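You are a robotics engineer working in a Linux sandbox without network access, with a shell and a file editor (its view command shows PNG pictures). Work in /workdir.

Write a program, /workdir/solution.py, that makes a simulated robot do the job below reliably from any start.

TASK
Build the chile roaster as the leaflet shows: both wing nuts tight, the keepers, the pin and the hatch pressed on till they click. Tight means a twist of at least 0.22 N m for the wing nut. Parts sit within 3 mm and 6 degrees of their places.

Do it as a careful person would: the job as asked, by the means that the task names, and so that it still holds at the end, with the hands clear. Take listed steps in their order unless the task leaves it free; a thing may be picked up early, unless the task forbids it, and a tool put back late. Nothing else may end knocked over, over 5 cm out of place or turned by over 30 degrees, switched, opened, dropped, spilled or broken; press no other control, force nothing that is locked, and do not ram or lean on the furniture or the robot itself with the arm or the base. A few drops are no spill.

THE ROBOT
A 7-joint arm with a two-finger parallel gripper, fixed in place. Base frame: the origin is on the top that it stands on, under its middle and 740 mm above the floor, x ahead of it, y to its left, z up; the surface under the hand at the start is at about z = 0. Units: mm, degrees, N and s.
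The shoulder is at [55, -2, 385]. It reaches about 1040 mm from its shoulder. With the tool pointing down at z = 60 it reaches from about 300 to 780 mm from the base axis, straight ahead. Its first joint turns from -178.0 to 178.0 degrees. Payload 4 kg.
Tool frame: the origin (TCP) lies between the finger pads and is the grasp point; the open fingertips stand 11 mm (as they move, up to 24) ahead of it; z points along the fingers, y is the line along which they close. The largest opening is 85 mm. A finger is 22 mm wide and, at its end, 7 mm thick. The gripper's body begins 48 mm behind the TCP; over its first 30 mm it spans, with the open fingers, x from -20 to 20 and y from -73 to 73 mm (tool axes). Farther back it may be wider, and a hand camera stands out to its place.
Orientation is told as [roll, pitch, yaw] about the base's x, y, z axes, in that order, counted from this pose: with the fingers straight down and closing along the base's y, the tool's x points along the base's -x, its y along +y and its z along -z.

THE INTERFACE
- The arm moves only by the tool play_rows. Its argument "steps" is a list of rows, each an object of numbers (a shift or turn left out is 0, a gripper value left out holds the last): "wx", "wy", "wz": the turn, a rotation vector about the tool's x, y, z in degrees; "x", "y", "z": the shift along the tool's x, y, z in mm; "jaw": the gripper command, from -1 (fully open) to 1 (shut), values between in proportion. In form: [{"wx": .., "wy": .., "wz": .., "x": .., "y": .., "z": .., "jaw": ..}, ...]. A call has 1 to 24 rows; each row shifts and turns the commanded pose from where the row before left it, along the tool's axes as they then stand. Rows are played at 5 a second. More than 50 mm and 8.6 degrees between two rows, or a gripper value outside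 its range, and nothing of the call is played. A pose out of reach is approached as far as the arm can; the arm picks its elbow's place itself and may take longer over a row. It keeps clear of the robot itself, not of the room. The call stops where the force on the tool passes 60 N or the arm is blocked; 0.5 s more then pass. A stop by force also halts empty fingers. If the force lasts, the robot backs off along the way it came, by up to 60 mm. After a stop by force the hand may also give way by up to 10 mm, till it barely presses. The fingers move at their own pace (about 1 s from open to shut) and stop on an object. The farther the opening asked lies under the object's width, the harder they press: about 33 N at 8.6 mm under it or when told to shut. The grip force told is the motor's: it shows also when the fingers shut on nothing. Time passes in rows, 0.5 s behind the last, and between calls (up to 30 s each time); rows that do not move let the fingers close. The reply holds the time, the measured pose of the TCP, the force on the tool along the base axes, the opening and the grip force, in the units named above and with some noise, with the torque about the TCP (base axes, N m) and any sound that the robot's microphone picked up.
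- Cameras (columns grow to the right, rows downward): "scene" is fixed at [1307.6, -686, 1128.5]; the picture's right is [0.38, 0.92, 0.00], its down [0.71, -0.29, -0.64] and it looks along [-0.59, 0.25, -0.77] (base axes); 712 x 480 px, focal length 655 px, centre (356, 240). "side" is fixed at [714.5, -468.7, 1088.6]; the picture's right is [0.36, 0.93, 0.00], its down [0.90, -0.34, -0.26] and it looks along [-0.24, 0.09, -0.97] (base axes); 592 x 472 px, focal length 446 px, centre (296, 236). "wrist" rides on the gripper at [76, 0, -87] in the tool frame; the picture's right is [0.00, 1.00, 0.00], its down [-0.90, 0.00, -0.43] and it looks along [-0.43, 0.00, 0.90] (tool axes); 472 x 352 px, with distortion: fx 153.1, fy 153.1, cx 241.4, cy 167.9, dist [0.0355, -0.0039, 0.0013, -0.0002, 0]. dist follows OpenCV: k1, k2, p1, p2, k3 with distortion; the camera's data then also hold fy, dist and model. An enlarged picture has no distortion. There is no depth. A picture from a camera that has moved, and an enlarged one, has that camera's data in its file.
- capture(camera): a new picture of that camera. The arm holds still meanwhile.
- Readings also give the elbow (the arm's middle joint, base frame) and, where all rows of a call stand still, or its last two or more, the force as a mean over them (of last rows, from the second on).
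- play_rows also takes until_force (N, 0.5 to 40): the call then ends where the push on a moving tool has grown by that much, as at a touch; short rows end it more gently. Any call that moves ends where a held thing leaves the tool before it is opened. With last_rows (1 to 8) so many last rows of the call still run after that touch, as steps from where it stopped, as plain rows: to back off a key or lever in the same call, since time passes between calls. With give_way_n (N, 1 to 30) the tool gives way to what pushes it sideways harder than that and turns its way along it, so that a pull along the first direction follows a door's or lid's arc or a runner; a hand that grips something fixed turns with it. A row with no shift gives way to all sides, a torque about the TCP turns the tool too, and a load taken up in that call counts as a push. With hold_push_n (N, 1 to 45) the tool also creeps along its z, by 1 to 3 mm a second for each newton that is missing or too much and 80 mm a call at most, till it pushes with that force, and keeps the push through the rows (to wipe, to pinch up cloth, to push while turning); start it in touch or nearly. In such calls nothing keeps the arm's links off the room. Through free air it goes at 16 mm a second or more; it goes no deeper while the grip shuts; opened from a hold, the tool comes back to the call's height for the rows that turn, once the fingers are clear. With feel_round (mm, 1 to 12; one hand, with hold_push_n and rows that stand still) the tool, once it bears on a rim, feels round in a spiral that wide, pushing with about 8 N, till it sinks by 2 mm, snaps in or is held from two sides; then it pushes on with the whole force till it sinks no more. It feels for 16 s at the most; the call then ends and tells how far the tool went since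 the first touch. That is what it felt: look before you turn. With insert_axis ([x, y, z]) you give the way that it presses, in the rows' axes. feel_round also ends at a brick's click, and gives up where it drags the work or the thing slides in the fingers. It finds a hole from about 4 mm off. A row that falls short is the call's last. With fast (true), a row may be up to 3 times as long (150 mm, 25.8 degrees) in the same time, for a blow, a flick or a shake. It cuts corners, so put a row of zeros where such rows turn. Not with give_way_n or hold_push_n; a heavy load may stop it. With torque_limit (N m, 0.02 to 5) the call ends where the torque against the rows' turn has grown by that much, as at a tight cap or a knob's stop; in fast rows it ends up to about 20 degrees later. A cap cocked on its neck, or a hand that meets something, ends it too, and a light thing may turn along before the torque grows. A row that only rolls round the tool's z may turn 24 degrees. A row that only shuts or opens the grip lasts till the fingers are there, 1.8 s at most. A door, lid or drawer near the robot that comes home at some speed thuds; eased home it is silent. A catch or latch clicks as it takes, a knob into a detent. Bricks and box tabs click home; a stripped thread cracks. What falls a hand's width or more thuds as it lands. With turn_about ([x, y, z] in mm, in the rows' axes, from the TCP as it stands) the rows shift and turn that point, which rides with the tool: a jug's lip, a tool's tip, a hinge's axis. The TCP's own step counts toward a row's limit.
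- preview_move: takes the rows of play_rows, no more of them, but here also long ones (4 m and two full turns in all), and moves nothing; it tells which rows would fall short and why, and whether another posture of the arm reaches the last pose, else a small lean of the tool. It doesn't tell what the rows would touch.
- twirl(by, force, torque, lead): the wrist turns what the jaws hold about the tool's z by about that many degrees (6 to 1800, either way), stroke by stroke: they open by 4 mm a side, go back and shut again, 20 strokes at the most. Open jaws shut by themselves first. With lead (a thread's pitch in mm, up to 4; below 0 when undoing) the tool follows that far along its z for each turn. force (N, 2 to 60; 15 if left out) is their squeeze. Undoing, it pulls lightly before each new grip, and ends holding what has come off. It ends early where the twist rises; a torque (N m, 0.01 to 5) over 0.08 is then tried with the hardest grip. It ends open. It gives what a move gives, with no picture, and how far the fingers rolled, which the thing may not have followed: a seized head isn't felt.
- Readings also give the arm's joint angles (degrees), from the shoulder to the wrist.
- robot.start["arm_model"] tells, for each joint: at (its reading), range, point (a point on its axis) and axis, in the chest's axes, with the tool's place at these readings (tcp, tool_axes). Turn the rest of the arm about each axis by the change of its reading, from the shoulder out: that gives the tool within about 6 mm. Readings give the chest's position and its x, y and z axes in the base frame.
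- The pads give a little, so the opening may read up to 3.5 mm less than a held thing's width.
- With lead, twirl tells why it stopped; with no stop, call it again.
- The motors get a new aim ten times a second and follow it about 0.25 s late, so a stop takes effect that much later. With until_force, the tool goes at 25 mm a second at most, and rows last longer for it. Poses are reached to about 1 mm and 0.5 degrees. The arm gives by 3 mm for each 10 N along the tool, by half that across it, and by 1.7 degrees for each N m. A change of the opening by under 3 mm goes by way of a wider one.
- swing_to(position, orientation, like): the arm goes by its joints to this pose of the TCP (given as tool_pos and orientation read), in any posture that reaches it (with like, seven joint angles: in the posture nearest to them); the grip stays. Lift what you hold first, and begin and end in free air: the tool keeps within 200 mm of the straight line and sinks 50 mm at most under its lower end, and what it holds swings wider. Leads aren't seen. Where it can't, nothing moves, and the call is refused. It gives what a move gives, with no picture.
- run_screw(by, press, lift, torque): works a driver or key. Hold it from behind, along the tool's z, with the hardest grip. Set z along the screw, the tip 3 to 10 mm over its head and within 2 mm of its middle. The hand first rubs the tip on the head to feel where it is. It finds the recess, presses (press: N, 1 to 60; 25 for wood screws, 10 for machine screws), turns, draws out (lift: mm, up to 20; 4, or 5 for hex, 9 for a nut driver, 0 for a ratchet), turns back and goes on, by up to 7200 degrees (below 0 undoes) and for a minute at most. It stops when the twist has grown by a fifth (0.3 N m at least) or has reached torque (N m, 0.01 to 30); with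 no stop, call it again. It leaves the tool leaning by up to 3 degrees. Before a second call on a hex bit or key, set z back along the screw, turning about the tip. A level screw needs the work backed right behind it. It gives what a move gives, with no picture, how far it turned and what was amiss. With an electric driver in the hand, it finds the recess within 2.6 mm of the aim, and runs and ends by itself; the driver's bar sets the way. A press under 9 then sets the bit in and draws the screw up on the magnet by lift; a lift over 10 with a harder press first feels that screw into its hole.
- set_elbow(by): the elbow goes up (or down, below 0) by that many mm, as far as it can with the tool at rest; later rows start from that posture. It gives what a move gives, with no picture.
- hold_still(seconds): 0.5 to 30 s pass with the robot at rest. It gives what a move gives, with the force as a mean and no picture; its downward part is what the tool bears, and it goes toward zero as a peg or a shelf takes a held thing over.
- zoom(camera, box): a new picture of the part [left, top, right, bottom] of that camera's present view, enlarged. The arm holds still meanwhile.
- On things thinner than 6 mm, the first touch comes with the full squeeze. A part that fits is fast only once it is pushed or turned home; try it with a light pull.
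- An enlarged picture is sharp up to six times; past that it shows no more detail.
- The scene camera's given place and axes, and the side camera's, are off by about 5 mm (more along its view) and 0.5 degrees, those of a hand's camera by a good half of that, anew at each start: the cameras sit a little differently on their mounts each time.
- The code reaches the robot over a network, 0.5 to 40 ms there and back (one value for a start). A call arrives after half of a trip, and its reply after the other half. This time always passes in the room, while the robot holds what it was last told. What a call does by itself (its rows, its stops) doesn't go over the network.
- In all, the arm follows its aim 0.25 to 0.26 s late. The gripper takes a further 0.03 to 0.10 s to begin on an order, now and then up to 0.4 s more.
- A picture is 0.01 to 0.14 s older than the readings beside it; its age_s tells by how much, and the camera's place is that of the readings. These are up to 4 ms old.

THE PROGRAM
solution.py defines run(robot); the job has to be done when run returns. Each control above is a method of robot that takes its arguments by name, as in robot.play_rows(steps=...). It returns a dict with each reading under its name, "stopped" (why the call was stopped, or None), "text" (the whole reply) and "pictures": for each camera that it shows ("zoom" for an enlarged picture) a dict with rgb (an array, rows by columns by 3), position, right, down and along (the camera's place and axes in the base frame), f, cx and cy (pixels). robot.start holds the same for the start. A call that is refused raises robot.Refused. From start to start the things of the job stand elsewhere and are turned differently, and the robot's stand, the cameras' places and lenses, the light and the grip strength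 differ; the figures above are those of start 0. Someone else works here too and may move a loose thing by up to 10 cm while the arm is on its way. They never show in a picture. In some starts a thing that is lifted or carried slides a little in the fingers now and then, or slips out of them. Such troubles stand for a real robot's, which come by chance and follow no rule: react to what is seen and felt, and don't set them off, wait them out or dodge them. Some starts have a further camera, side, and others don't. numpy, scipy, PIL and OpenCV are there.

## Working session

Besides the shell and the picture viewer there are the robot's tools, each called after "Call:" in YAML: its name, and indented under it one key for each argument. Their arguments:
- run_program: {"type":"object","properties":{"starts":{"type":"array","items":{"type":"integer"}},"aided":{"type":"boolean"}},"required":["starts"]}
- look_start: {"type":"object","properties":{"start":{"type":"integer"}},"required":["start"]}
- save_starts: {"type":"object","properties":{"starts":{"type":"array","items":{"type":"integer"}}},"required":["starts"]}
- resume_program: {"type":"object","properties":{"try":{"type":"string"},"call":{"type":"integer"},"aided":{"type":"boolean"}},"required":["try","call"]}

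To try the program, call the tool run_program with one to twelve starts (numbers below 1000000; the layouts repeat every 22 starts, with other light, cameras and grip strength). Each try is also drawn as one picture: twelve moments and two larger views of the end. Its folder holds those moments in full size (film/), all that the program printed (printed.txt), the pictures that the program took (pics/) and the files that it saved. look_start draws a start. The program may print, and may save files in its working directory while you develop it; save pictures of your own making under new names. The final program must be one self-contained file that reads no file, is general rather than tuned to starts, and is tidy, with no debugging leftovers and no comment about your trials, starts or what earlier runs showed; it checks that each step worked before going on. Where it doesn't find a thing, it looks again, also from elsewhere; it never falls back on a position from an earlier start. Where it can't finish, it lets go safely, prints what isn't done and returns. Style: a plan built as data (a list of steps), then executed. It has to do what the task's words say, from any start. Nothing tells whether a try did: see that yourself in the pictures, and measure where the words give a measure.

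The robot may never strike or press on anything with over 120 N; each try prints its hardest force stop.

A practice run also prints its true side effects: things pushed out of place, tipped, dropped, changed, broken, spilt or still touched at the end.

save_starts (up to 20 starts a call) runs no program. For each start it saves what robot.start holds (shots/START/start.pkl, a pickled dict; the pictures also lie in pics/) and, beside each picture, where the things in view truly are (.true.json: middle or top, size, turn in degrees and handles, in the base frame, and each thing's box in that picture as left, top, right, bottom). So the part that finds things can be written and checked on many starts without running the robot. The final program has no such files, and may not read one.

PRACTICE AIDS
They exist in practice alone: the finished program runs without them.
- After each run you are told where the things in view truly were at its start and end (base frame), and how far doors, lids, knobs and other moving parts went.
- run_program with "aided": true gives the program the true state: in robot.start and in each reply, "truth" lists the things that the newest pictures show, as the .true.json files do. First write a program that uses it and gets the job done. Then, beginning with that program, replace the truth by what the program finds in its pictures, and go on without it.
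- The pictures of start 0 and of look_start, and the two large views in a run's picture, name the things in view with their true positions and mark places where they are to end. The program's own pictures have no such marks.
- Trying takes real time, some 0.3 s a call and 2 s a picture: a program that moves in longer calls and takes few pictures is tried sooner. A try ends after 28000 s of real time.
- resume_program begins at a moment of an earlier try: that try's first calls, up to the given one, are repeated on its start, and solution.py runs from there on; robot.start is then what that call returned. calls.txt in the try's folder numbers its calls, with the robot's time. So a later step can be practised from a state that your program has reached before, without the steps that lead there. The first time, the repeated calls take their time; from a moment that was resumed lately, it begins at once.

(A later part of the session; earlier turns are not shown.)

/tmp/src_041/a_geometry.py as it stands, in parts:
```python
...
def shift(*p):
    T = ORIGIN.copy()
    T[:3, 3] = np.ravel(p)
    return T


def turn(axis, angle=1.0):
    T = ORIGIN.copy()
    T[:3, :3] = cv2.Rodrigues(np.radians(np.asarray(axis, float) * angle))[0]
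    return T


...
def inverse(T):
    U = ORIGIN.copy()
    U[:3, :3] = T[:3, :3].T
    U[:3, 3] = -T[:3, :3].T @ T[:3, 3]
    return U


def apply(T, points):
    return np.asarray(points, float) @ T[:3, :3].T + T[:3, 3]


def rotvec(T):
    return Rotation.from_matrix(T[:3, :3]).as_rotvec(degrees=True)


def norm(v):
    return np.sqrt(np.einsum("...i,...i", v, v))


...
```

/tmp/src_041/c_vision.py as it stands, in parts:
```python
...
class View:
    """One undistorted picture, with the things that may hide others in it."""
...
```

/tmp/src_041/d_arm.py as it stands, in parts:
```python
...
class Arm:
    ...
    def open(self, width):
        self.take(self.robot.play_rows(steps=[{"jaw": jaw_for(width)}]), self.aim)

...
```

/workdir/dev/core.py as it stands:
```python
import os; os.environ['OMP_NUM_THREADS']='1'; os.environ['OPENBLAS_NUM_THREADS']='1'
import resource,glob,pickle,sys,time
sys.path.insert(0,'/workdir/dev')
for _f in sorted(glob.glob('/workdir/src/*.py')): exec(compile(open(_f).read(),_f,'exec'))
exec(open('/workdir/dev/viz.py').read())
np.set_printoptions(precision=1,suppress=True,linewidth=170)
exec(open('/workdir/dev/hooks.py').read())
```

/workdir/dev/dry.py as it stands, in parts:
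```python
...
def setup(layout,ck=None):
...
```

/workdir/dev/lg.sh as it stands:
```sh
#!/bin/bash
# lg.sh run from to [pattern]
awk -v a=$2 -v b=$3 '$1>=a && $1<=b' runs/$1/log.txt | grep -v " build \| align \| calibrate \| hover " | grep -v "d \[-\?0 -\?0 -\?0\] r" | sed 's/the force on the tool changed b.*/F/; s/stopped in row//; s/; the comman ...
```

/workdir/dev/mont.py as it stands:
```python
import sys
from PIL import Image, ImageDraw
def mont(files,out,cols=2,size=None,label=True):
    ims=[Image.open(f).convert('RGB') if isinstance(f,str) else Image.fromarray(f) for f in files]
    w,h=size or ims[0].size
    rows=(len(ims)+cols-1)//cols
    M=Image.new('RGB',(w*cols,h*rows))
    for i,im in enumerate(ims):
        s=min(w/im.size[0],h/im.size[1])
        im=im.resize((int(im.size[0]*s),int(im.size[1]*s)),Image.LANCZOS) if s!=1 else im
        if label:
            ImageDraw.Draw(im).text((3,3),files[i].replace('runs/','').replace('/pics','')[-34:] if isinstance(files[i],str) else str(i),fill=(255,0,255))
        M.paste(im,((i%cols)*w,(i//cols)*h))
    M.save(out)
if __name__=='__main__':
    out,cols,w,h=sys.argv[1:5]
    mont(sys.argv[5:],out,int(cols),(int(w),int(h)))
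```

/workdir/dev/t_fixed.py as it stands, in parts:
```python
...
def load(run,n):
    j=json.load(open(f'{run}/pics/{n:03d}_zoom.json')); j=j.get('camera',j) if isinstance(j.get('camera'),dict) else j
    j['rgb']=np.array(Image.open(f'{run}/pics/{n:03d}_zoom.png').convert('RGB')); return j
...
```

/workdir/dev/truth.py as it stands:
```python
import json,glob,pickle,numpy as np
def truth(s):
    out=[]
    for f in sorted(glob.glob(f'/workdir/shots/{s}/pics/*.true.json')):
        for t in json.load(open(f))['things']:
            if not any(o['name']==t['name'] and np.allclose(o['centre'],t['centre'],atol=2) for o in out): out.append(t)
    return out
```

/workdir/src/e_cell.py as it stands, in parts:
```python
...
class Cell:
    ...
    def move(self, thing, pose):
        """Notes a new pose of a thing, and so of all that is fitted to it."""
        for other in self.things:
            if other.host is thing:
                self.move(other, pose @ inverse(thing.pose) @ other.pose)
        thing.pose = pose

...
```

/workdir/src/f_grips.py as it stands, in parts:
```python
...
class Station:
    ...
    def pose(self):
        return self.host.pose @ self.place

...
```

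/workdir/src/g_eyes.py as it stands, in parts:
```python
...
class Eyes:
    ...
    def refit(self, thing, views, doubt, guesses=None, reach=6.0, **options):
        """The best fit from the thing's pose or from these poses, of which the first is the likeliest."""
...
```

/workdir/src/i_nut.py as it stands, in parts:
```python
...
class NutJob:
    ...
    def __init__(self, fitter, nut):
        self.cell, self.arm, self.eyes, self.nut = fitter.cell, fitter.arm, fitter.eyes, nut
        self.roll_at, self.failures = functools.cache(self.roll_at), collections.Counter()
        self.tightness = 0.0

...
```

```bash
cd /workdir && ls runs/042_start98/*.jpg | tail -8; dev/lg.sh 042_start102 360 420 | cut -c1-150; echo; dev/lg.sh 042_start102 960 1170 | cut -c1-150
```

```text
runs/042_start98/fit080.jpg
runs/042_start98/fit081.jpg
runs/042_start98/fit082.jpg
runs/042_start98/fit083.jpg
runs/042_start98/fit084.jpg
runs/042_start98/fit085.jpg
runs/042_start98/fit086.jpg
runs/042_start98/fit087.jpg
366 stroke 27 -23.75 -92 to -92.33 w 3.9 [2.9 0.1 0.4] q3 -38.2 None
379 stroke 47 87.67 12 to 11.72 w 14.1 [3.4 3.5 -0.1] q3 -29.5 None
383 fit44 nut d [0.03 -0.02 -0.18] r [0 -0 -4.32] sup 0.99 156 
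383 nut at -23.6 2.9 total 1088.16
386   way 55 2 2 [22 83 -48 23 38 94 -39] [35 65 0 51 -0 64 -58]
395 stroke 27 -23.6 -92 to -92.14 w 3.9 [2.9 -2 -0.2] q3 -26.7 None
399 SETBACK tightening the left wing nut there is no free way for the arm
409 CHECKPOINT tightening the left wing nut 408.9 cpu 99 rss 352
417 fit56 nut d [0.04 -0.09 -0.22] r [0 0 -0.67] sup 0.94 165 

976 stroke 0 88.14 -92 to -91.94 w 3.9 [-3.2 -0.2 2.1] q3 36.9 None
982   way 55 2 2 [63 42 2 108 -3 30 -58] [37 43 0 142 46 -40 7]
983   way 95 2 2 [64 40 3 108 -3 33 -58] [41 43 0 140 46 -38 3]
984   way 135 2 2 [64 35 3 106 -3 38 -58] [38 35 -0 137 61 -31 -13]
986   way 175 2 2 [64 31 3 104 -2 44 -59] [36 28 0 133 82 -28 -34]
1003 stroke 0 88.06 -92 to -91.87 w 3.9 [-1.2 1.9 1.3] q3 36.3 None
1009   way 55 2 2 [63 42 2 108 -3 30 -58] [37 43 -0 142 46 -40 7]
1010   way 95 2 2 [63 40 3 107 -3 33 -58] [40 43 0 140 46 -38 4]
1012   way 135 2 2 [64 35 3 106 -3 39 -58] [38 35 0 137 61 -32 -12]
1013   way 175 2 2 [64 31 3 104 -2 45 -59] [36 28 0 133 82 -29 -33]
1029 stroke 0 88.13 -92 to -68.48 w 0 [0.3 0 -0.9] q3 29.4  6: the held thing left the tool; th
1035   way 55 2 2 [57 45 -7 108 11 28 -71] [71 44 0 132 -30 -18 6]
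1037   way 95 2 2 [56 40 -8 107 10 33 -70] [71 36 0 132 -48 -12 24]
1051 stroke 24 111.52 16 to 16.74 w 9.1 [0.8 0 -0.2] q3 67.6  22: the torque grew by the amount a
1054   rest (0.1 0.11 0.08 0.06)
1054 twist 0.09
1058 fit83 nut d [-0.02 -0.1 0.05] r [0 -0 -4.03] sup 0.56 150 
1060   way 55 2 2 [108 53 46 118 -44 19 -36] [57 34 0 135 -0 -9 0]
1065 fit85 nut d [0.05 0.02 0.05] r [0.22 0.1 166.59] sup 0.48 143 
1067 fit87 nut d [-0.01 -0.02 -0.02] r [0.02 0.01 10.56] sup 0.48 145 
1067 SETBACK tightening the right wing nut the nut isn't seen on its stud
1072 spot base 0.63 [447.1 386.89 24.18] [0 0 1]
1072 spot nut 0.31 [-130.36 626.33 15.38] [0.64 -0.76 -0.05]
1072 spot nut 0.31 [-130.36 626.33 15.38] [0.64 -0.76 -0.05]
1072   way 135 1 1 [57 10 -0 142 -1 9 2] [81 47 -42 99 59 35 -48]
1093 closer nut 0.22 [-126.85 584.3 16.4] [-0.5 -0.08 -0.86]
1093 spot nut 0.27 [-129.38 584.45 11] [-0 0 -1]
1093   way 135 1 1 [82 48 -40 98 58 34 -47] [71 0 -0 120 0 60 -120]
1102   way 135 1 1 [65 0 -6 120 0 60 -120] [34 25 -0 88 -0 67 -90]
1106   way 135 1 1 [35 25 2 88 -0 68 -90] [21 38 -0 70 0 51 -60]
1109 spot nut 0.24 [-129.42 584.07 11] [0 -0 -1]
1109 spot nut 0.24 [-129.42 584.07 11] [0 -0 -1]
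1120   way 135 1 1 [18 47 -6 70 10 23 -38] [44 41 0 66 0 53 -30]
1124   way 135 1 1 [43 40 -0 66 1 53 -30] [66 37 -0 66 -0 77 -30]
1127   way 135 1 1 [66 37 -1 66 0 76 -30] [82 36 -39 82 17 89 -78]
1131 spot nut 0.24 [561.54 160.9 7.26] [0.31 -0.95 -0.02]
1131 spot nut 0.24 [561.54 160.9 7.26] [0.31 -0.95 -0.02]
1144   way 135 1 1 [62 17 -23 101 8 64 -98] [45 35 0 69 -0 75 -90]
1147   way 135 1 1 [44 36 -2 69 1 75 -91] [29 49 -0 49 0 62 -60]
1151 spot nut 0.36 [965.04 787 92.62] [-0.51 0.23 -0.83]
1151 spot nut 0.36 [965.04 787 92.62] [-0.51 0.23 -0.83]
1151   way 135 1 1 [28 49 -1 49 1 62 -61] [40 71 -0 31 -2 24 -28]
1165 closer nut 0.11 [1006.97 775.98 115.21] [0.27 -0.02 0.96]
1165 spot nut 0.23 [-128.02 584.98 11] [0 0 -1]
1165 CHECKPOINT right wing nut 1165 cpu 198 rss 373
1165 SETBACK right wing nut no nut is found
```

View /workdir/runs/042_start98/fit017.jpg

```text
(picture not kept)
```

```bash
cd /workdir && python dev/mont.py /tmp/m.jpg 3 472 352 runs/042_start102/fit083.jpg runs/042_start102/fit085.jpg runs/042_start102/fit087.jpg; dev/lg.sh 042_start102 687 960 "stroke\|nut at" | cut -c1-120 | head -30; echo; dev/lg.sh 042_start102 1395 1540 | cut -c1-130 | grep -v "^.* spot.*XXX" | uniq | tail -42
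```

```text
699 stroke 27 10.54 -92 to -92.27 w 4 [-1.6 0.7 0.3] q3 35 None
730 stroke 0 87.73 -92 to -92.24 w 3.9 [-1.9 1.4 -0.1] q3 36.2 None
758 stroke 0 87.76 -92 to -92.03 w 4 [-1.6 1.8 0.4] q3 35.8 None
785 stroke 0 87.97 -92 to -91.9 w 3.8 [-2 0.6 -0.6] q3 35.6 None
813 stroke 0 88.1 -92 to -92.23 w 3.9 [-3 -0.1 1.9] q3 35.9 None
839 stroke 0 87.77 -92 to -91.94 w 4 [-0.3 2.1 -2.1] q3 35.9 None
866 stroke 0 88.06 -92 to -92 w 4.1 [-3.2 -0.4 0.7] q3 36 None
893 stroke 0 88 -92 to -92.27 w 3.9 [-3.6 -1 1.5] q3 35.7 None
919 stroke 0 87.73 -92 to -92.01 w 4.1 [-3.4 0 1.4] q3 36.3 None
947 stroke 0 87.99 -92 to -91.86 w 4.1 [-1.7 1.9 2.9] q3 36.5 None

1398   way 135 1 1 [82 37 -38 82 17 89 43] [80 4 -86 124 5 56 -7]
1398   way 175 1 1 [82 37 -38 82 17 89 43] [80 4 -86 124 5 56 -7]
1398   way 215 1 1 [82 37 -38 82 17 89 43] [80 4 -86 124 5 56 -7]
1398   way 255 1 1 [82 37 -38 82 17 89 43] [80 4 -86 124 5 56 -7]
1398   way 295 1 1 [82 37 -38 82 17 89 43] [80 4 -86 124 5 56 -7]
1411   way 335 2 2 [82 35 -39 77 16 95 44] [-18 3 -180 118 0 64 -0]
1413   way 375 2 2 [82 33 -39 72 15 101 44] [-18 5 180 113 -0 72 -0]
1419 SETBACK right wing nut a swing was stopped (the force on the tool passed its limit at 60 N (the readings are from after the s
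1419 CHECKPOINT right wing nut 1419 cpu 329 rss 373
1419 SETBACK right wing nut no grip leads the nut to its place
1419 spot nut 0.43 [1054.53 50.62 118.65] [0.06 0.2 0.98]
1419   way 135 1 1 [43 22 62 90 5 88 23] [3 63 0 44 0 33 -0]
1436 closer nut 0.02 [1006.01 42.32 117.55] [0.24 -0.97 -0.09]
1436 spot nut 0.33 [-148.7 37.63 7.26] [-0.31 -0.95 -0.02]
1436   way 135 1 1 [3 62 0 44 -1 33 1] [-4 8 180 132 -0 56 114]
1444 SETBACK right wing nut a swing was stopped (the force on the tool passed its limit at 60 N (the readings are from after the s
1444 CHECKPOINT right wing nut 1443.8 cpu 343 rss 373
1444 SETBACK right wing nut no grip leads the nut to its place
1444 spot nut 0.36 [-122.96 628.26 18.55] [0.6 -0.79 -0.13]
1462   way 135 5 1 [49 41 62 98 -7 76 64] [84 44 -35 98 50 31 -11]
1462   way 175 1 2 [49 41 62 98 -7 76 64] [83 42 -36 97 47 33 -8]
1462   way 215 1 2 [49 41 62 98 -7 76 64] [82 39 -38 95 41 38 -3]
1462   way 255 1 2 [49 41 62 98 -7 76 64] [81 36 -40 92 36 43 2]
1463   way 295 2 2 [50 40 64 96 -7 78 64] [80 33 -42 88 32 49 5]
1464   way 335 2 2 [50 37 65 92 -4 84 64] [79 31 -43 84 29 55 8]
1472 closer nut 0.19 [-129.17 647.82 12.16] [-0.74 -0.67 -0.05]
1472 spot nut 0.29 [564.19 152.88 7.26] [-0.31 -0.95 -0.02]
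1472   way 135 1 1 [88 43 -28 98 43 28 -5] [71 0 0 120 -0 60 -120]
1482   way 135 1 1 [70 0 -2 120 0 60 -120] [34 25 -0 88 -0 68 -90]
1486   way 135 1 1 [34 25 1 88 -0 68 -90] [21 38 -0 70 0 52 -60]
1490 spot nut 0.22 [565.09 153.34 7.51] [-0 -1 0]
1502   way 135 1 1 [19 47 -5 70 9 22 -36] [44 41 0 66 0 53 -0]
1506   way 135 1 1 [43 41 -1 66 1 54 -0] [66 37 -0 66 -0 77 -0]
1510   way 135 1 1 [66 37 -1 66 1 76 -0] [81 36 -39 82 17 89 43]
1514 spot nut 0.33 [-167.14 77.02 11.77] [-0.02 0.1 -0.99]
1514   way 135 1 1 [82 37 -38 81 17 89 43] [79 4 -87 124 5 56 -7]
1514   way 175 1 1 [82 37 -38 81 17 89 43] [79 4 -87 124 5 56 -7]
1514   way 215 1 1 [82 37 -38 81 17 89 43] [79 4 -87 124 5 56 -7]
1514   way 255 1 1 [82 37 -38 81 17 89 43] [79 4 -87 124 5 56 -7]
1514   way 295 1 1 [82 37 -38 81 17 89 43] [79 4 -87 124 5 56 -7]
1526   way 335 2 2 [82 35 -39 77 16 95 44] [-19 3 180 118 -0 64 -0]
1532 SETBACK right wing nut a swing was stopped (the force on the tool passed its limit at 66 N (the readings are from after the s
```

View /tmp/m.jpg

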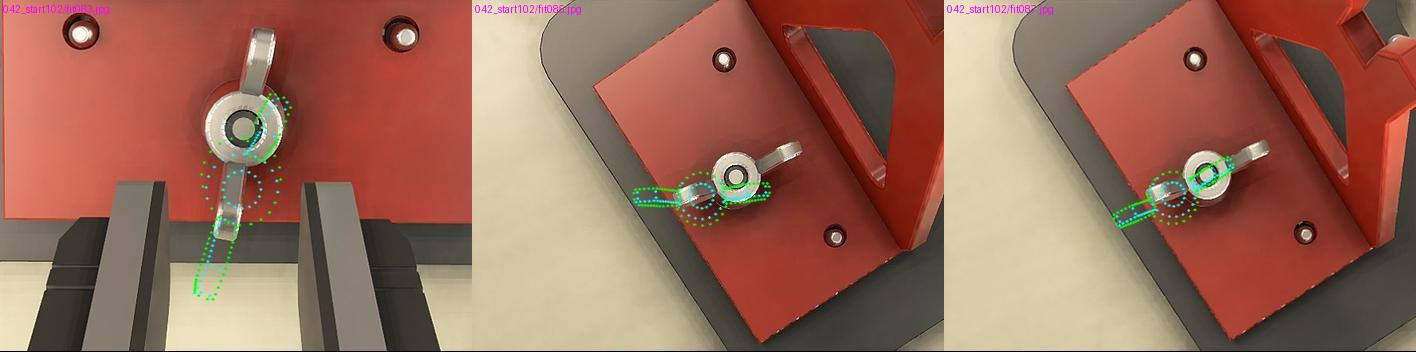

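View /workdir/runs/042_start102/film.png

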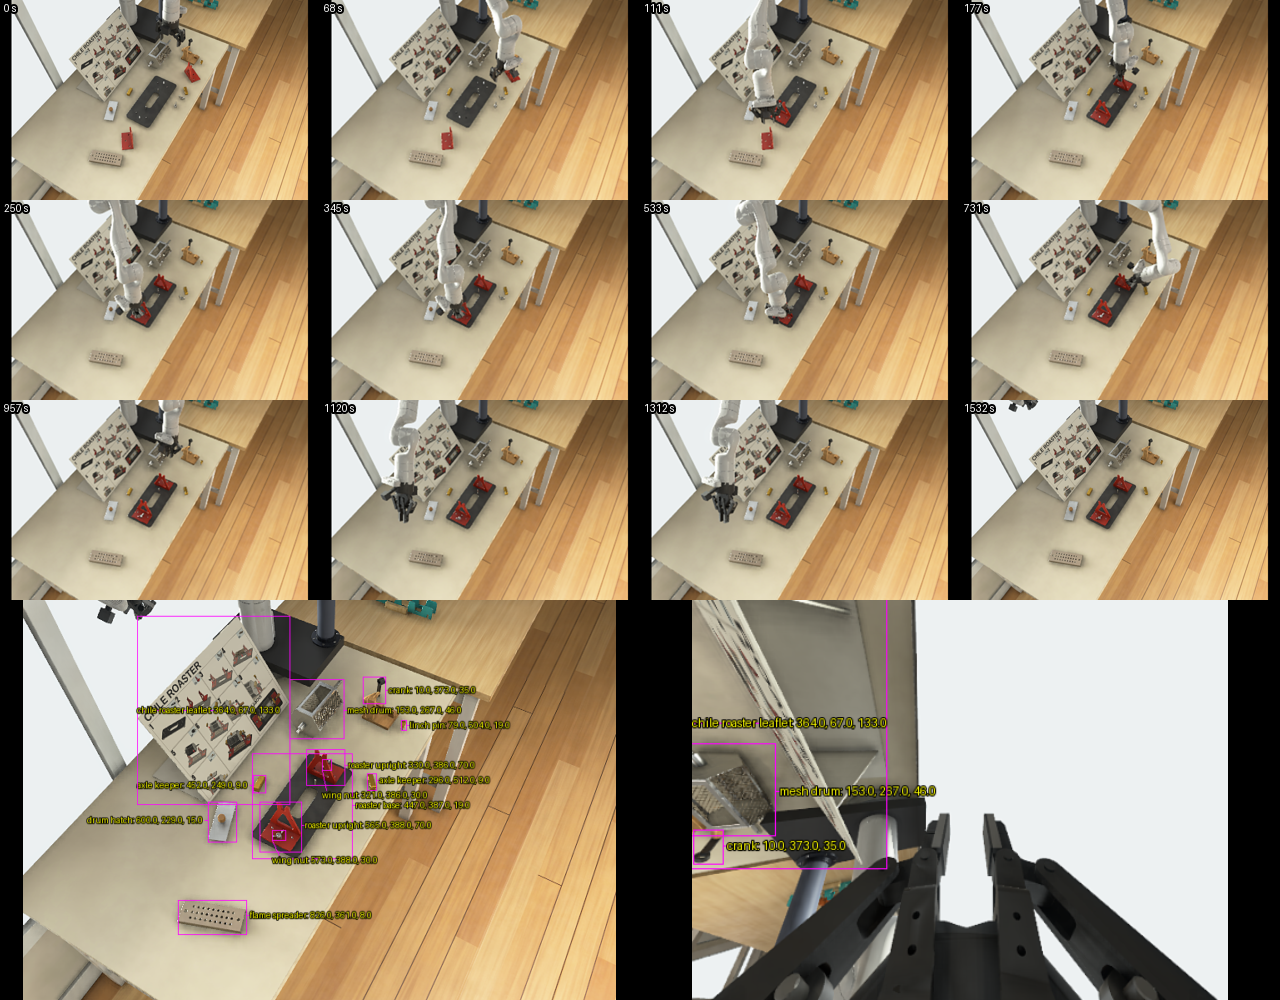

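```bash
cd /workdir && grep -h "shove\|spot spreader" runs/042_start111/log.txt runs/042_start110/log.txt | uniq | sed 's/the force on the tool changed b.*/F/' | cut -c1-150; grep -h "shove" runs/042_start110/log.txt | cut -c1-200 | tail -1; echo; for s in 92 94 98 102 104 105 110 111; do grep " build " runs/042_start$s/log.txt | awk '{for(i=1;i<=NF;i++) if($i=="sup") printf "%s ",$(i+1)}' | tr ' ' '\n' | sort -n | awk '{a[NR]=$1} END{print a[1],a[2],a[3],a[4],a[5],"med",a[int(NR/2)],NR}'; done; grep " build " runs/042_start102/log.txt | tail -22 | head -12 | cut -c1-110
```

```text
29 spot spreader 0.81 [771.61 441.83 7.99] [0 0 1]
982 shove [-69.28 -40 0] [-34.98 -20.5 2.49] 40 [0.3 -0.4 0.3] stopped in row 10: F
993 spot spreader 0.83 [746.17 422.76 8.01] [0 0 1]
1014 shove [-78.78 -13.89 0] [-78.56 -14.57 -0.43] 30 [0.7 0.5 1.2] None
1024 spot spreader 0.84 [696.6 396.86 7.99] [-0 -0 1]
1046 shove [51.42 61.28 0] [51.29 61.85 -0.04] 20 [-1 0.1 -0.4] None
1057 spot spreader 0.81 [748.28 449.91 7.95] [-0 0 1]
1078 shove [49.24 8.68 0] [49.64 7.58 -0.24] 20 [0 0.1 0.4] None
1089 spot spreader 0.84 [780.33 465.41 7.97] [0 -0 1]
1108 shove [-29.54 -5.21 0] [-30.03 -4.77 -1.51] 40 [0.7 -0.1 0.4] None
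1118 spot spreader 0.84 [761.8 459.36 7.97] [-0 -0 1]
1144 shove [-112.58 -65 0] [-113.78 -65.77 -0.51] 40 [1.4 0.5 1.6] None
1155 spot spreader 0.86 [657.39 395.57 7.98] [-0 -0 1]
29 spot spreader 0.82 [197.26 -272 7.98] [-0 -0 1]
1333 shove [-83.56 99.59 0] [-83.55 99.52 1.76] 50 [1 0.1 1.9] None
1631 shove [0 30 0] [-0.5 30.27 -0.72] 0 [-0.2 0.3 -0.1] None
1631 shove [0 30 0] [-0.5 30.27 -0.72] 0 [-0.2 0.3 -0.1] None

0.81 0.82 0.82 0.83 0.84 med 0.92 66
0.82 0.85 0.86 0.86 0.86 med 0.91 49
0.87 0.89 0.91 0.91 0.92 med 0.92 12
0.19 0.32 0.32 0.42 0.83 med 0.91 40
0.83 0.86 0.88 0.89 0.89 med 0.93 68
0.54 0.82 0.83 0.83 0.84 med 0.92 63
0.8 0.84 0.84 0.85 0.86 med 0.93 63
0.87 0.87 0.87 0.88 0.88 med 0.92 66
491 fit61 build d [-0.2 0.5 -0] r [0 0 0.1] sup 0.88 244 
518 fit63 build d [-0.88 0.37 0] r [0 0 0.1] sup 0.9 224 
541 fit65 build d [-0.37 0.31 0] r [-0 -0 0.16] sup 0.89 266 
574 fit67 build d [-0.96 0.17 -0] r [-0 0 0.08] sup 0.96 207 
584 fit69 build d [0.25 0.45 -0] r [-0 0 -0.01] sup 0.91 129 
613 fit71 build d [-0.18 -1.08 0] r [-0 -0 0.09] sup 0.96 198 
634 fit73 build d [-0.78 -1.57 0] r [-0 0 -0.65] sup 0.91 335 
668 fit76 build d [1.88 -1.51 -0] r [0 -0 -0.17] sup 0.95 347 
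687 fit78 build d [0.16 -0.27 -0] r [0 -0 -0.01] sup 0.95 874 
689 fit80 build d [-0.07 -0.03 -0] r [0 -0 -0.03] sup 0.92 333 
1058 fit82 build d [3.28 -0.31 -0] r [-0 -0 -0.14] sup 0.19 99 
1065 fit84 build d [2.21 -0.87 -0] r [-0 -0 -0.12] sup 0.32 393 
```

```bash
cd /workdir && for s in 92 94 104 105 110 111; do echo "== $s"; grep -h "SETBACK\|sits\|lean [-0-9.]*$\|tightness\|slid\|pressed" runs/042_start$s/log.txt | cut -c1-70 | sed 's/SETBACK/SB/; s/ ()//; s/tightness/T/' | tr '\n' ';' | cut -c1-1100; echo; done
```

```text
== 92
138 sits 0.32 0.22;178 sits 0.51 0.31;209 sits 0.63 2.15;535 T 0.13 0.13 48.32;562 T 0.32 0.32 32.31;580 T 0.47 0.47 6.9;599 SB right wing nut the fingers missed the nut;653 sits 0.41 2.1;1049 T 0.32 0.32 116.57;1065 T 0.4 0.4 3.21;1150 sits 0.78 0.19;1185 sits 0.78 0.21;1234 sits 0.55 0.54 (snap);1271 sits 0.07 1.62 (snap);1404 slid (-0.94 [-0.01 0.28 0.26]);1416 sits 2.35 8.72;1478 sits 0.61 1.06 (snap);1529 sits 4.26 1.13 (snap);1529 SB hatch the hatch doesn't sit right;1564 sits 0.91 0.82 (snap);1566 lean -14.03;1582 lean -12.73;1600 lean -13.86;1628 pressed keeper [1.46 -2.46 0.2] [-0.6 0.6 -0.6] (snap snap snap s;

== 94
122 sits 0.17 0.37;170 sits 0.64 0.23;209 sits 0.64 0.79;541 T 0.14 0.14 92.08;567 T 0.16 0.16 9.57;589 T 0.19 0.19 2.53;608 T 0.3 0.3 9.5;636 T 0.31 0.26 1.22;675 sits 0.59 1.57;1020 T 0.13 0.13 97.75;1048 T 0.28 0.28 14.15;1067 T 0.33 0.33 3.44;1105 sits 0.89 0.37;1142 sits 1.01 0.67;1176 sits 0.73 0.31 (snap);1211 sits 0.48 0.84 (snap);1255 slid (-0.32 [-0.03 1.2 -1.04]);1260 sits 1.88 4.45;1306 sits 0.54 0.28 (snap);1347 sits 1.17 0.8 (snap);1349 lean -1.18;

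== 104
130 sits 0.62 0.18;172 sits 0.08 0.08;205 sits 0.64 2.29;652 T 0.13 0.13 10.96;678 T 0.19 0.19 10.07;714 T 0.21 0.18 3.23;735 T 0.23 0.18 2.42;753 T 0.33 0.33 6.06;778 SB right wing nut the fingers missed the nut;831 sits 0.49 1.17;902 T 0.13 0.13 0.05;1003 T 0.13 0.13 1.67;1092 T 0.13 0.13 -1.38;1261 T 0.13 0.13 102.55;1286 T 0.34 0.34 14.3;1331 sits 0.62 0.28;1372 sits 0.12 5.47;1412 sits 0.55 0.29 (snap);1448 sits 0.43 0.6 (snap);1573 slid (0.19 [-0.01 -0.22 -0.53]);1586 sits 1.98 4.78;1641 sits 0.26 0.21 (snap);1682 sits 1.72 2.66 (snap);1685 lean -0.07;

== 105
128 sits 0.57 0.23;162 sits 0.38 0.11;197 sits 0.43 0.62;526 T 0.13 0.13 48.6;552 T 0.28 0.28 28.98;567 T 0.37 0.37 6.06;606 sits 0.26 2.19;674 T 0.13 0.13 -2.87;759 T 0.13 0.13 -0.81;818 T 0.13 0.13 11.19;923 T 0.13 0.13 -3.32;1006 T 0.13 0.13 -3.36;1060 T 0.13 0.13 1.36;1132 T 0.13 0.13 6.28;1152 T 0.11 0.11 89.11;1164 T 0.19 0.19 7.62;1190 T 0.37 0.37 13.32;1259 sits 0.8 0.28;1297 sits 0.95 0.11;1336 sits 0.59 0.54 (snap);1370 sits 0.62 0.88 (snap);1505 slid (-0.43 [0.02 -0.99 0.18]);1510 sits 1.77 8.27;1556 sits 0.6 0.74 (snap);1598 sits 1.32 0.28 (snap);1600 lean -4.62;1616 lean -0.82;

== 110
109 sits 0.48 0.07;171 sits 0.46 0.25;195 sits 0.49 1.31;243 T 0.13 0.13 41.58;293 T 0.13 0.13 1.41;350 T 0.13 0.13 41.79;483 T 0.13 0.13 0.38;538 T 0.13 0.13 0.08;584 T 0.13 0.13 40.89;663 T 0.13 0.13 7.92;733 T 0.13 0.13 96.5;760 T 0.36 0.36 26.77;800 sits 0.31 1.2;1123 T 0.3 0.3 128.15;1140 T 0.43 0.43 7.76;1177 sits 0.64 0.34;1215 sits 0.24 2.14;1256 sits 0.38 0.36 (snap);1304 SB right keeper no grip leads the keeper to its place;1334 SB right keeper no grip leads the keeper to its place;1394 sits 0.44 1.77 (snap);1430 slid (0.12 [-0 -0.03 0.45]);1436 sits 2.1 5.38;1632 SB linch pin no grip leads the pin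 to its place;1707 sits 0.41 0.51 (snap);1762 sits 0.75 5.56 (snap);1797 lean -2.11;

== 111
102 sits 0.42 0.17;137 sits 0.9 0.26;168 sits 0.2 0.48;515 T 0.27 0.27 109.22;537 T 0.33 0.33 6.78;582 sits 0.29 0.66;931 T 0.26 0.26 107.24;962 T 0.34 0.34 9.3;984 SB flame spreader no grip leads the spreader to its place;1015 SB flame spreader no grip leads the spreader to its place;1048 SB flame spreader no grip leads the spreader to its place;1080 SB flame spreader no grip leads the spreader to its place;1109 SB flame spreader no grip leads the spreader to its place;1145 SB flame spreader no grip leads the spreader to its place;1197 sits 0.86 0.24;1216 SB drum a move was stopped (stopped in row 5: the held thing;1256 sits 1.02 0.03;1295 sits 0.81 0.65 (snap pop);1295 SB left keeper the keeper doesn't sit right;1328 sits 0.95 0.66 (snap);1374 sits 0.25 1.02 (snap);1415 slid (-0.4 [-0.14 0.72 -0.23]);1421 sits 0.69 4.58;1468 sits 0.64 0.19 (snap);1512 sits 1.06 0.37 (snap);1515 lean 0.7;
```

```bash
cd /workdir && awk '$1>=606 && $1<=1195' runs/042_start105/log.txt | grep "stroke\| build \|landed" | sed 's/the torque grew.*/TQ/; s/stopped in row//; s/fit[0-9]* build d/B/; s/ r \[[^]]*\]//; s/ sup.*//' | cut -c1-90 | head -75; ls runs/042_start92 | grep -v "^fit\|^ck"
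```

```text
606 B [0.37 -0.27 0]
607 B [-0.08 0.53 0]
617 stroke 0 8.93 -92 to -91.72 w 4.1 [-0.5 1.8 -0.3] q3 45 None
649 stroke 0 88.28 -92 to -92.48 w 3.9 [-4.2 -0.8 5.5] q3 33.9 None
671 stroke 0 87.52 -92 to 87.71 w 3.9 [-1 0 0.4] q3 5.9  4: TQ
674 B [-4.97 0.82 0]
696 stroke 14 90.4 36 to 36.25 w 13.9 [-2.1 1.9 0.1] q3 17.2 None
699 B [0.37 -0.35 0]
708 stroke 0 -12.55 -92 to -91.9 w 4.1 [0.9 1.6 -0.5] q3 45.9 None
735 stroke 0 88.1 -92 to -92.19 w 3.9 [-3.9 -0.4 5.2] q3 36.9 None
756 stroke 0 87.81 -92 to 87.82 w 4 [0.1 -0.6 0.4] q3 6.1  4: TQ
759 B [-4.07 0.2 -0]
779 stroke 14 88.63 36 to 35.97 w 13.9 [-2.7 1.8 0.1] q3 17 None
783 B [0.8 -0.6 0]
792 stroke 0 -12.95 -92 to -91.92 w 4.3 [1.7 2.6 0.2] q3 44.9 None
815 stroke 0 88.08 -92 to 77.64 w 3.8 [0.6 0.2 1] q3 3.7  6: TQ
818 B [-1.15 -2.37 0]
826 stroke 5 76.89 16 to 15.51 w 14 [-0.5 -1.1 4] q3 19.1 None
830 B [-0.17 -0.02 0]
841 stroke 0 17.39 -92 to -92.06 w 4.1 [1.8 0.4 -0.7] q3 52.7 None
870 stroke 0 87.94 -92 to -92.25 w 4.1 [-7.1 -0.6 8] q3 37.2 None
889 landed [0.5 -1.3 1]
892 landed [-0.7 -1 2.4]
896 landed [-1 -0.3 1.6]
900 landed [1 -1 0]
903 landed [0.7 -1.8 1.6]
907 landed [-0.4 -1.6 0]
911 landed [-0.5 -0.5 -0.8]
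914 landed [0.3 1.1 0.1]
919 stroke 0 87.75 -92 to 87.44 w 3.9 [-0.2 2 -0.4] q3 3.1  4: TQ
923 B [-4.42 0.07 0]
941 stroke 14 91.07 36 to 90.6 w 25.2 [-0.4 0.9 -0.4] q3 3.1  3: the held thing left the t
945 B [-0.34 1.59 0]
957 stroke 0 70.88 -92 to -91.83 w 4.3 [0.6 1 -2.1] q3 43 None
983 stroke 0 88.17 -92 to -92.29 w 4.1 [-4.8 -2 7.1] q3 37.9 None
1002 stroke 0 87.71 -92 to 88.01 w 3.8 [-0.9 0.8 -0.7] q3 7.8  3: TQ
1006 B [-5.46 0.47 -0]
1025 stroke 14 91.07 36 to 35.68 w 14 [0.9 0.9 2.8] q3 17.4 None
1028 B [0.55 -0.47 0]
1037 stroke 0 -11.65 -92 to -91.71 w 4.1 [-1.2 2.2 -0.2] q3 45.9 None
1057 stroke 0 88.29 -92 to 87.13 w 4 [-0.7 -2.7 2.1] q3 7.1  5: TQ
1060 B [-1.34 -1.44 0]
1067 stroke 14 86.94 36 to 86.41 w 17.3 [-1.2 -2.3 -0.3] q3 4.5  5: the held thing left th
1071 B [-0.09 0.11 0]
1082 stroke 0 47.99 -92 to -92.03 w 4 [-1.3 1.8 0.1] q3 43.8 None
1108 stroke 0 87.97 -92 to -92.32 w 4.2 [-5.6 0.1 3.5] q3 50.1 None
1128 stroke 0 87.68 -92 to 80.77 w 3.8 [-1.1 0.7 0.1] q3 8.3  6: TQ
1132 B [-2.78 1.09 0]
1141 stroke 15 81.4 24 to 37.35 w 14 [-0.7 0 1.6] q3 12.4  14: TQ
1152 B [-0.05 -0.55 0]
1157 stroke 6 -7.72 -52 to -6.97 w 8.4 [-3.2 -1.2 4.7] q3 39.7  5: TQ
1164 B [0.04 -0.22 0]
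1177 stroke 5 -15.33 -48 to -17.13 w 14.1 [0.4 2 0.4] q3 7.7  7: TQ
1190 B [-0.21 -0.12 0]
calls.txt
film
film.png
log.txt
pics
printed.txt
solution.py
```

```bash
cd /workdir && dev/lg.sh 042_start92 1404 1640 "drum\|hatch\|lean\|gripped\|pressed\|HEARD\|crank" | cut -c1-120
```

```text
1409 fit126 crank d [1.78 -2.66 1.25] r [-6.2 -2.06 2.6] sup 0.63 378 18
1416 fit127 crank d [4.62 -4.15 -2.66] r [-7.2 -5.28 2.38] sup 0.93 584 2
1422 fit129 drum d [-0.01 -0.12 -0] r [8.12 0 -0.09] sup 0.86 948 2
1422 route pin 1.33 lean 0.04 0.27 14 22 True
1442 gripped 13.9 14 [-0.9 -0.2 0.05] [-0.09 0.12 0.17]
1470 HEARD heard: snap
1475 fit134 drum d [0.61 0.09 -0.04] r [0.44 0 -0.06] sup 0.97 882 
1478 CHECKPOINT hatch 1478 cpu 188 rss 336
1480 fit138 drum d [-0.01 0 -0.01] r [0.15 0 -0.01] sup 0.95 879 
1480 route hatch 1.87 lean 15.06 14.68 20 22 True
1492 fit139 hatch d [-1.34 0.14 -0.04] r [0.01 -0.01 -0.4] sup 0.95 140 
1498 gripped 19.6 20 [0.66 0.79 -0.87] [0.26 0.16 0.63]
1513 fit141 hatch d [0.66 -0.22 -0.03] r [1.33 -0.79 -0.44] sup 0.93 467 
1519 HEARD heard: snap
1524 fit143 drum d [-0.22 0.85 0.01] r [-10.72 -0 0.01] sup 0.78 733 7
1529 fit145 hatch d [0.12 -4.15 1.11] r [1.08 0.32 0.1] sup 0.86 444 
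1529 SETBACK hatch the hatch doesn't sit right
1529 CHECKPOINT hatch 1528.8 cpu 198 rss 336
1534 fit149 drum d [-0.07 0.17 0.01] r [-0.71 -0.01 0.11] sup 0.85 518 7
1534 route hatch 1.18 lean 4.06 4.42 20 22 True
1541 fit150 hatch d [-0.06 0.83 -0.2] r [2.17 0.12 -0.05] sup 0.97 430 
1547 gripped 19.6 20 [1.19 0.53 -0.24] [-0.32 -0.18 0.07]
1548 HEARD heard: pop, pop
1550 fit152 hatch d [-0.83 -0.41 0.8] r [0.01 0.71 -0.22] sup 0.95 462 
1555 HEARD heard: snap
1561 fit154 drum d [0.78 -0.14 0.07] r [-3.4 -0 0.07] sup 0.94 594 
1564 fit156 hatch d [0.1 -0.55 0.87] r [-0.82 -0.04 -0.07] sup 0.93 432 
1564 CHECKPOINT turning the hatch uppermost 1563.7 cpu 206 rss 336
1566 fit158 drum d [0.06 -0.06 0.05] r [-0.05 -0.01 0.06] sup 0.94 603 
1566 lean -14.03
1574 gripped 20 20 [-0.35 0.06 -0.09] [1.45 0.12 -0.11]
1582 fit160 drum d [0.14 -0.16 0.01] r [-12.73 0.01 -0.04] sup 0.86 658 5
1582 lean -12.73
1592 gripped 19.8 20 [0.3 0.56 0.72] [1.15 0.11 0.1]
1600 fit162 drum d [0.01 -0.02 0] r [-13.86 -0 0] sup 0.82 674 7
1600 lean -13.86
1610 gripped 19.8 20 [-0.09 0.67 0.47] [0.76 0.02 -0.32]
1628 HEARD heard: snap
1628 pressed keeper [1.46 -2.46 0.2] [-0.6 0.6 -0.6] (snap snap snap snap pop pop snap snap)
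```

```bash
cd /workdir && python dev/mont.py /tmp/m.jpg 1 1416 352 runs/042_start92/fit127.jpg runs/042_start92/fit158.jpg runs/042_start92/fit160.jpg runs/042_start92/fit162.jpg 2>&1 | tail -1; ls runs/042_start92/film | tail -5
```

```text
07_820s.png
08_1011s.png
09_1181s.png
10_1456s.png
11_1632s.png
```

View /tmp/m.jpg

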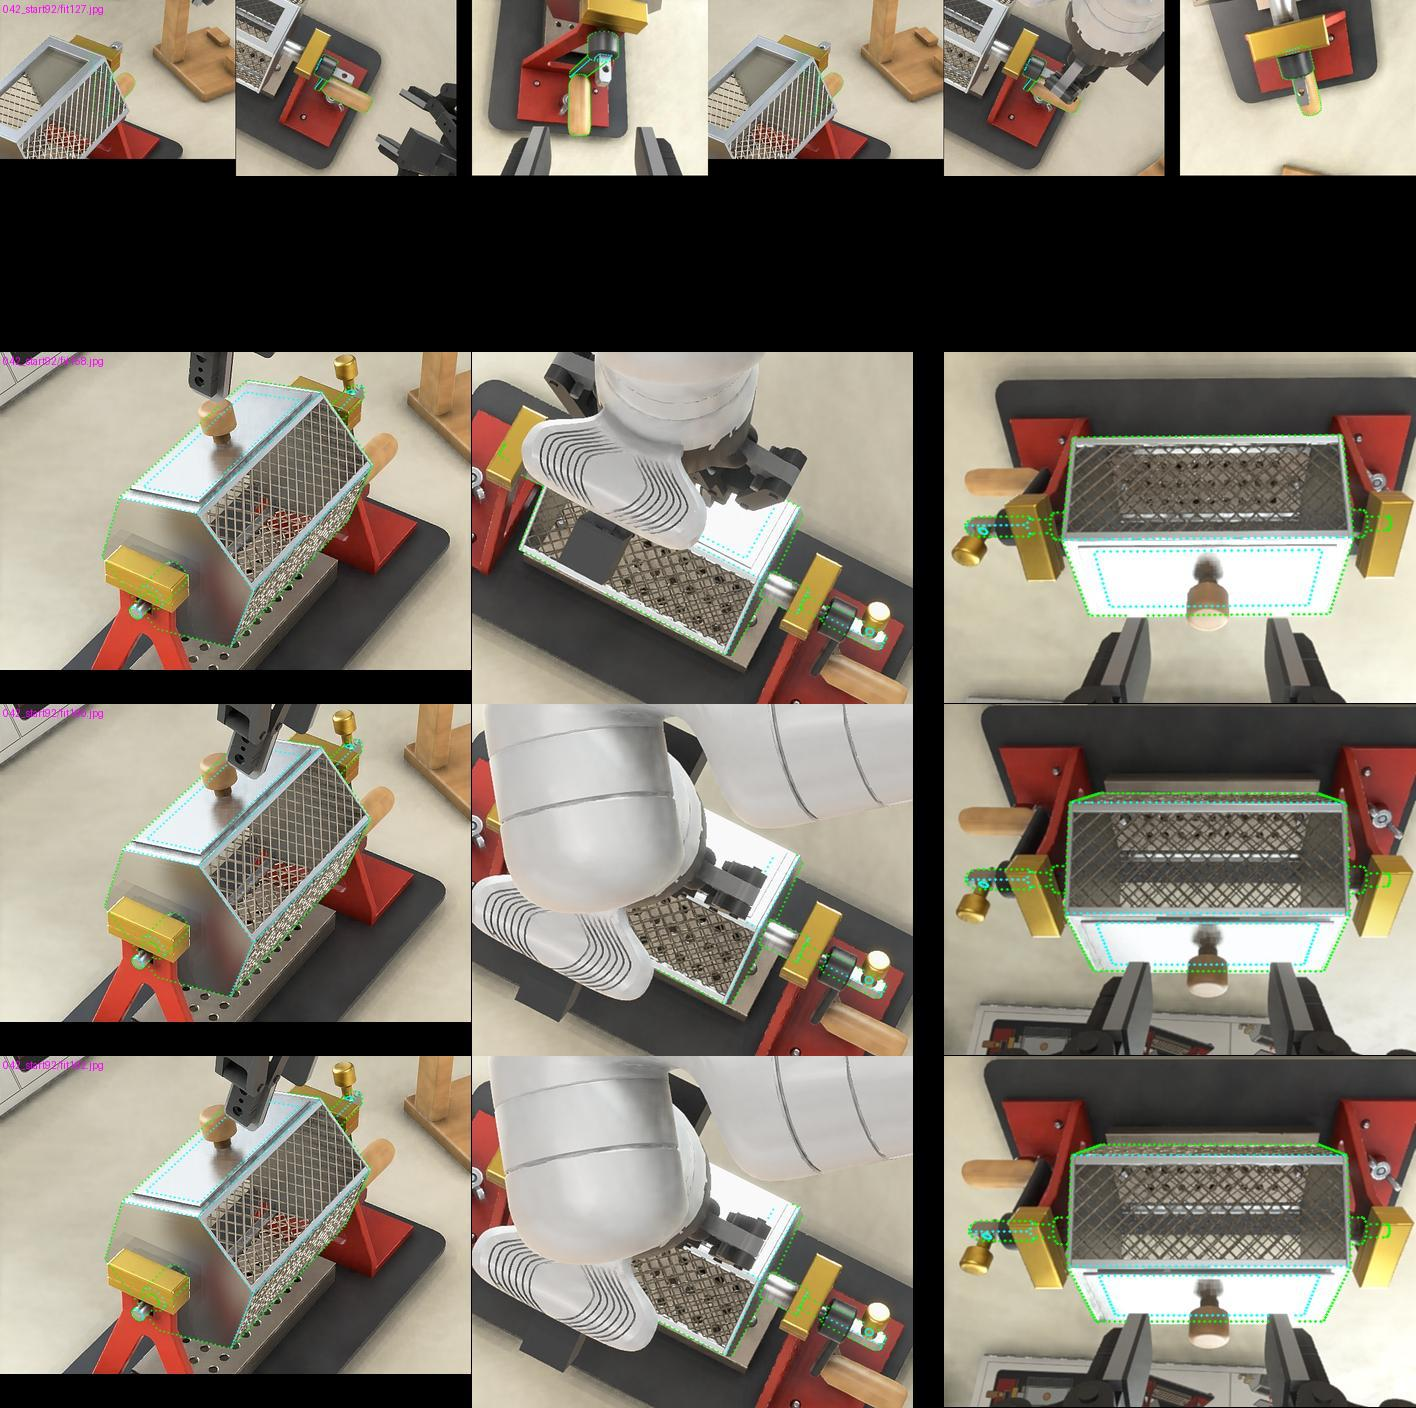

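```bash
cd /workdir && cat dev/t_near2.py | head -30; ls runs/042_start92/pics | tail -24 | grep png | tr '\n' ' '; tail -5 runs/042_start92/calls.txt | cut -c1-150; cat runs/042_start92/pics/$(ls runs/042_start92/pics | grep json | tail -1) | head -c 600; python - <<'EOF'
import json,glob
p=sorted(glob.glob('/workdir/shots/4/pics/*scene.true.json'))[0]
d=json.load(open(p)); print([t for t in (d if isinstance(d,list) else d['things']) if 'crank'==t['name']])
EOF
```

```text
__name__='x'; exec(open('/workdir/dev/dry.py').read())
from PIL import Image
def pic(run,n):
    j=glob.glob(f'runs/{run}/pics/{n:03d}_*.json')[0]; d=json.load(open(j)); d['rgb']=np.array(Image.open(j[:-5]+'.png').convert('RGB')); return d
R='041_start126'
r,f=setup(16,glob.glob(f'runs/{R}/ck_277*.pkl')[0]); c=f.cell; _F[0]=None
c.things=[t for t in c.things if not(t.kind=='nut' and norm(t.middle-(477,322,15))<40)]
cams=f.eyes.cameras
def show(tag,views,grain,allowed):
    t=time.time(); clues=[Clues(v,c.scenery(),grain) for v in views]; DBG.clear()
    sc,pose=locate('nut',clues,c.scenery(),allowed)
    print(tag,round(sc,2),pose is not None and (apply(pose,SHAPES['nut'].middle),pose[:3,2]),round(time.time()-t,1),[(round(float(d[2]),2),round(float(d[4]),2)) for d in DBG])
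for n in (153,196,281):
    views=[View(pic(R,n+i),cams[k]) for i,k in enumerate(('scene','side','wrist'))]
    show(n,views,0.7,lambda p:norm(p-(477,322,15))<45); show('  noside',views[::2],0.7,lambda p:norm(p-(477,322,15))<45)
def pano(first,k,name):
    tiles=[[pic(R,first+k*i+j) for j in range(k)] for i in range(k)]
    return View(stitch(tiles,f.eyes.whole[name].f/0.35),cams[name])
print([(n,np.round(pic(R,n)['position']).tolist()[0]) for n in range(126,152) if glob.glob(f'runs/{R}/pics/{n:03d}_*.json')])
views=[pano(133,3,'scene'),pano(142,3,'side')]
show('wide',views,1.2,lambda p:norm(p-(500,385,15))<450)
show('wide scene',views[:1],1.2,lambda p:norm(p-(500,385,15))<450)
968_zoom.png 969_zoom.png 971_zoom.png 972_zoom.png 973_zoom.png 975_zoom.png 976_zoom.png 977_zoom.png 981_zoom.png 991_zoom.png 992_zoom.png 993_zoom.png 1035 1623.9 s swing_to
1036 1625.2 s play_rows
1037 1628.4 s play_rows
1038 1629.5 s play_rows
1039 1631.9 s play_rows
{"position": [432.6, 342.8, 310.6], "right": [0.4788, 0.8777, -0.0148], "down": [0.864, -0.4682, 0.1854], "along": [0.1558, -0.1016, -0.9825], "f": 310.9, "cx": 241.4, "cy": 143.0, "age_s": 0.037}[{'name': 'crank', 'centre': [165.0, 373.0, 16.0], 'size': [66.0, 22.0, 71.0], 'yaw': -8.0, 'tilt': 100, 'foot_top_z': [-1.0, 34.0], 'box': [448, 350, 483, 406]}]
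```

```bash
cd /workdir && cat > dev/t_cr.py <<'EOF'
__name__='x'; exec(open('/workdir/dev/dry.py').read())
from PIL import Image
def pic(run,j):
    d=json.load(open(j)); d['rgb']=np.array(Image.open(j[:-5]+'.png').convert('RGB')); return d
for R in sys.argv[1:]:
    L=int(R.split('start')[1])%22
    cks=sorted(glob.glob(f'runs/{R}/ck_*.pkl'),key=lambda p:float(p.split('ck_')[1][:-4]))
    ck=[p for p in cks if pickle.load(open(p,'rb'))['tag'].startswith('turning')][0]
    r,f=setup(L,ck); c=f.cell; _F[0]=None; cams=f.eyes.cameras
    js=sorted(glob.glob(f'runs/{R}/pics/*_zoom.json'),key=lambda p:int(p.split('/')[-1].split('_')[0]))
    groups=[]; cur=[]
    for j in js[-12:]:
        d=pic(R,j); name=min(cams,key=lambda k:norm(f.eyes.whole[k].given[:3,3]-d['position']) if k!='wrist' else 30)
        cur.append(View(d,cams[name]))
        if name=='wrist': groups.append(cur); cur=[]
    drum,crank,base=c.one('drum'),c.one('crank'),c.one('base')
    for views in groups[-3:]:
        b=f.eyes.refit(drum,views,DRUM_PLAY,[drum.pose@turn(X,a) for a in (0,7,-7,14,-14)],axes=drum.pose[:3,:3]); c.move(drum,b.pose)
        k=f.eyes.refit(crank,views,(8,6,6,2,1.5,1.5),[crank.pose@turn(X,a)@turn(Y,4) for a in (0,7,-7,14,-14)],axes=drum.pose[:3,:3],pivot=(7.5,0,0))
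        rel=inverse(drum.pose@shift(HUB_X,0,0))@k.pose
        print(R,len(views),'drum',rotvec(inverse(base.pose)@drum.pose).round(1),round(b.support,2),'crank rel',rotvec(rel).round(1),apply(rel,(7.5,0,0)).round(1),round(k.support,2),k.samples)
EOF
python dev/t_cr.py 042_start92 042_start94 042_start104 042_start105 042_start110 042_start111 041_start114 041_start119 2>&1 | tail -30
```

```text
Traceback (most recent call last):
  File "/workdir/dev/t_cr.py", line 9, in <module>
    r,f=setup(L,ck); c=f.cell; _F[0]=None; cams=f.eyes.cameras
        ~~~~~^^^^^^
  File "<string>", line 44, in setup
  File "<string>", line 55, in restore
TypeError: list indices must be integers or slices, not NoneType
```

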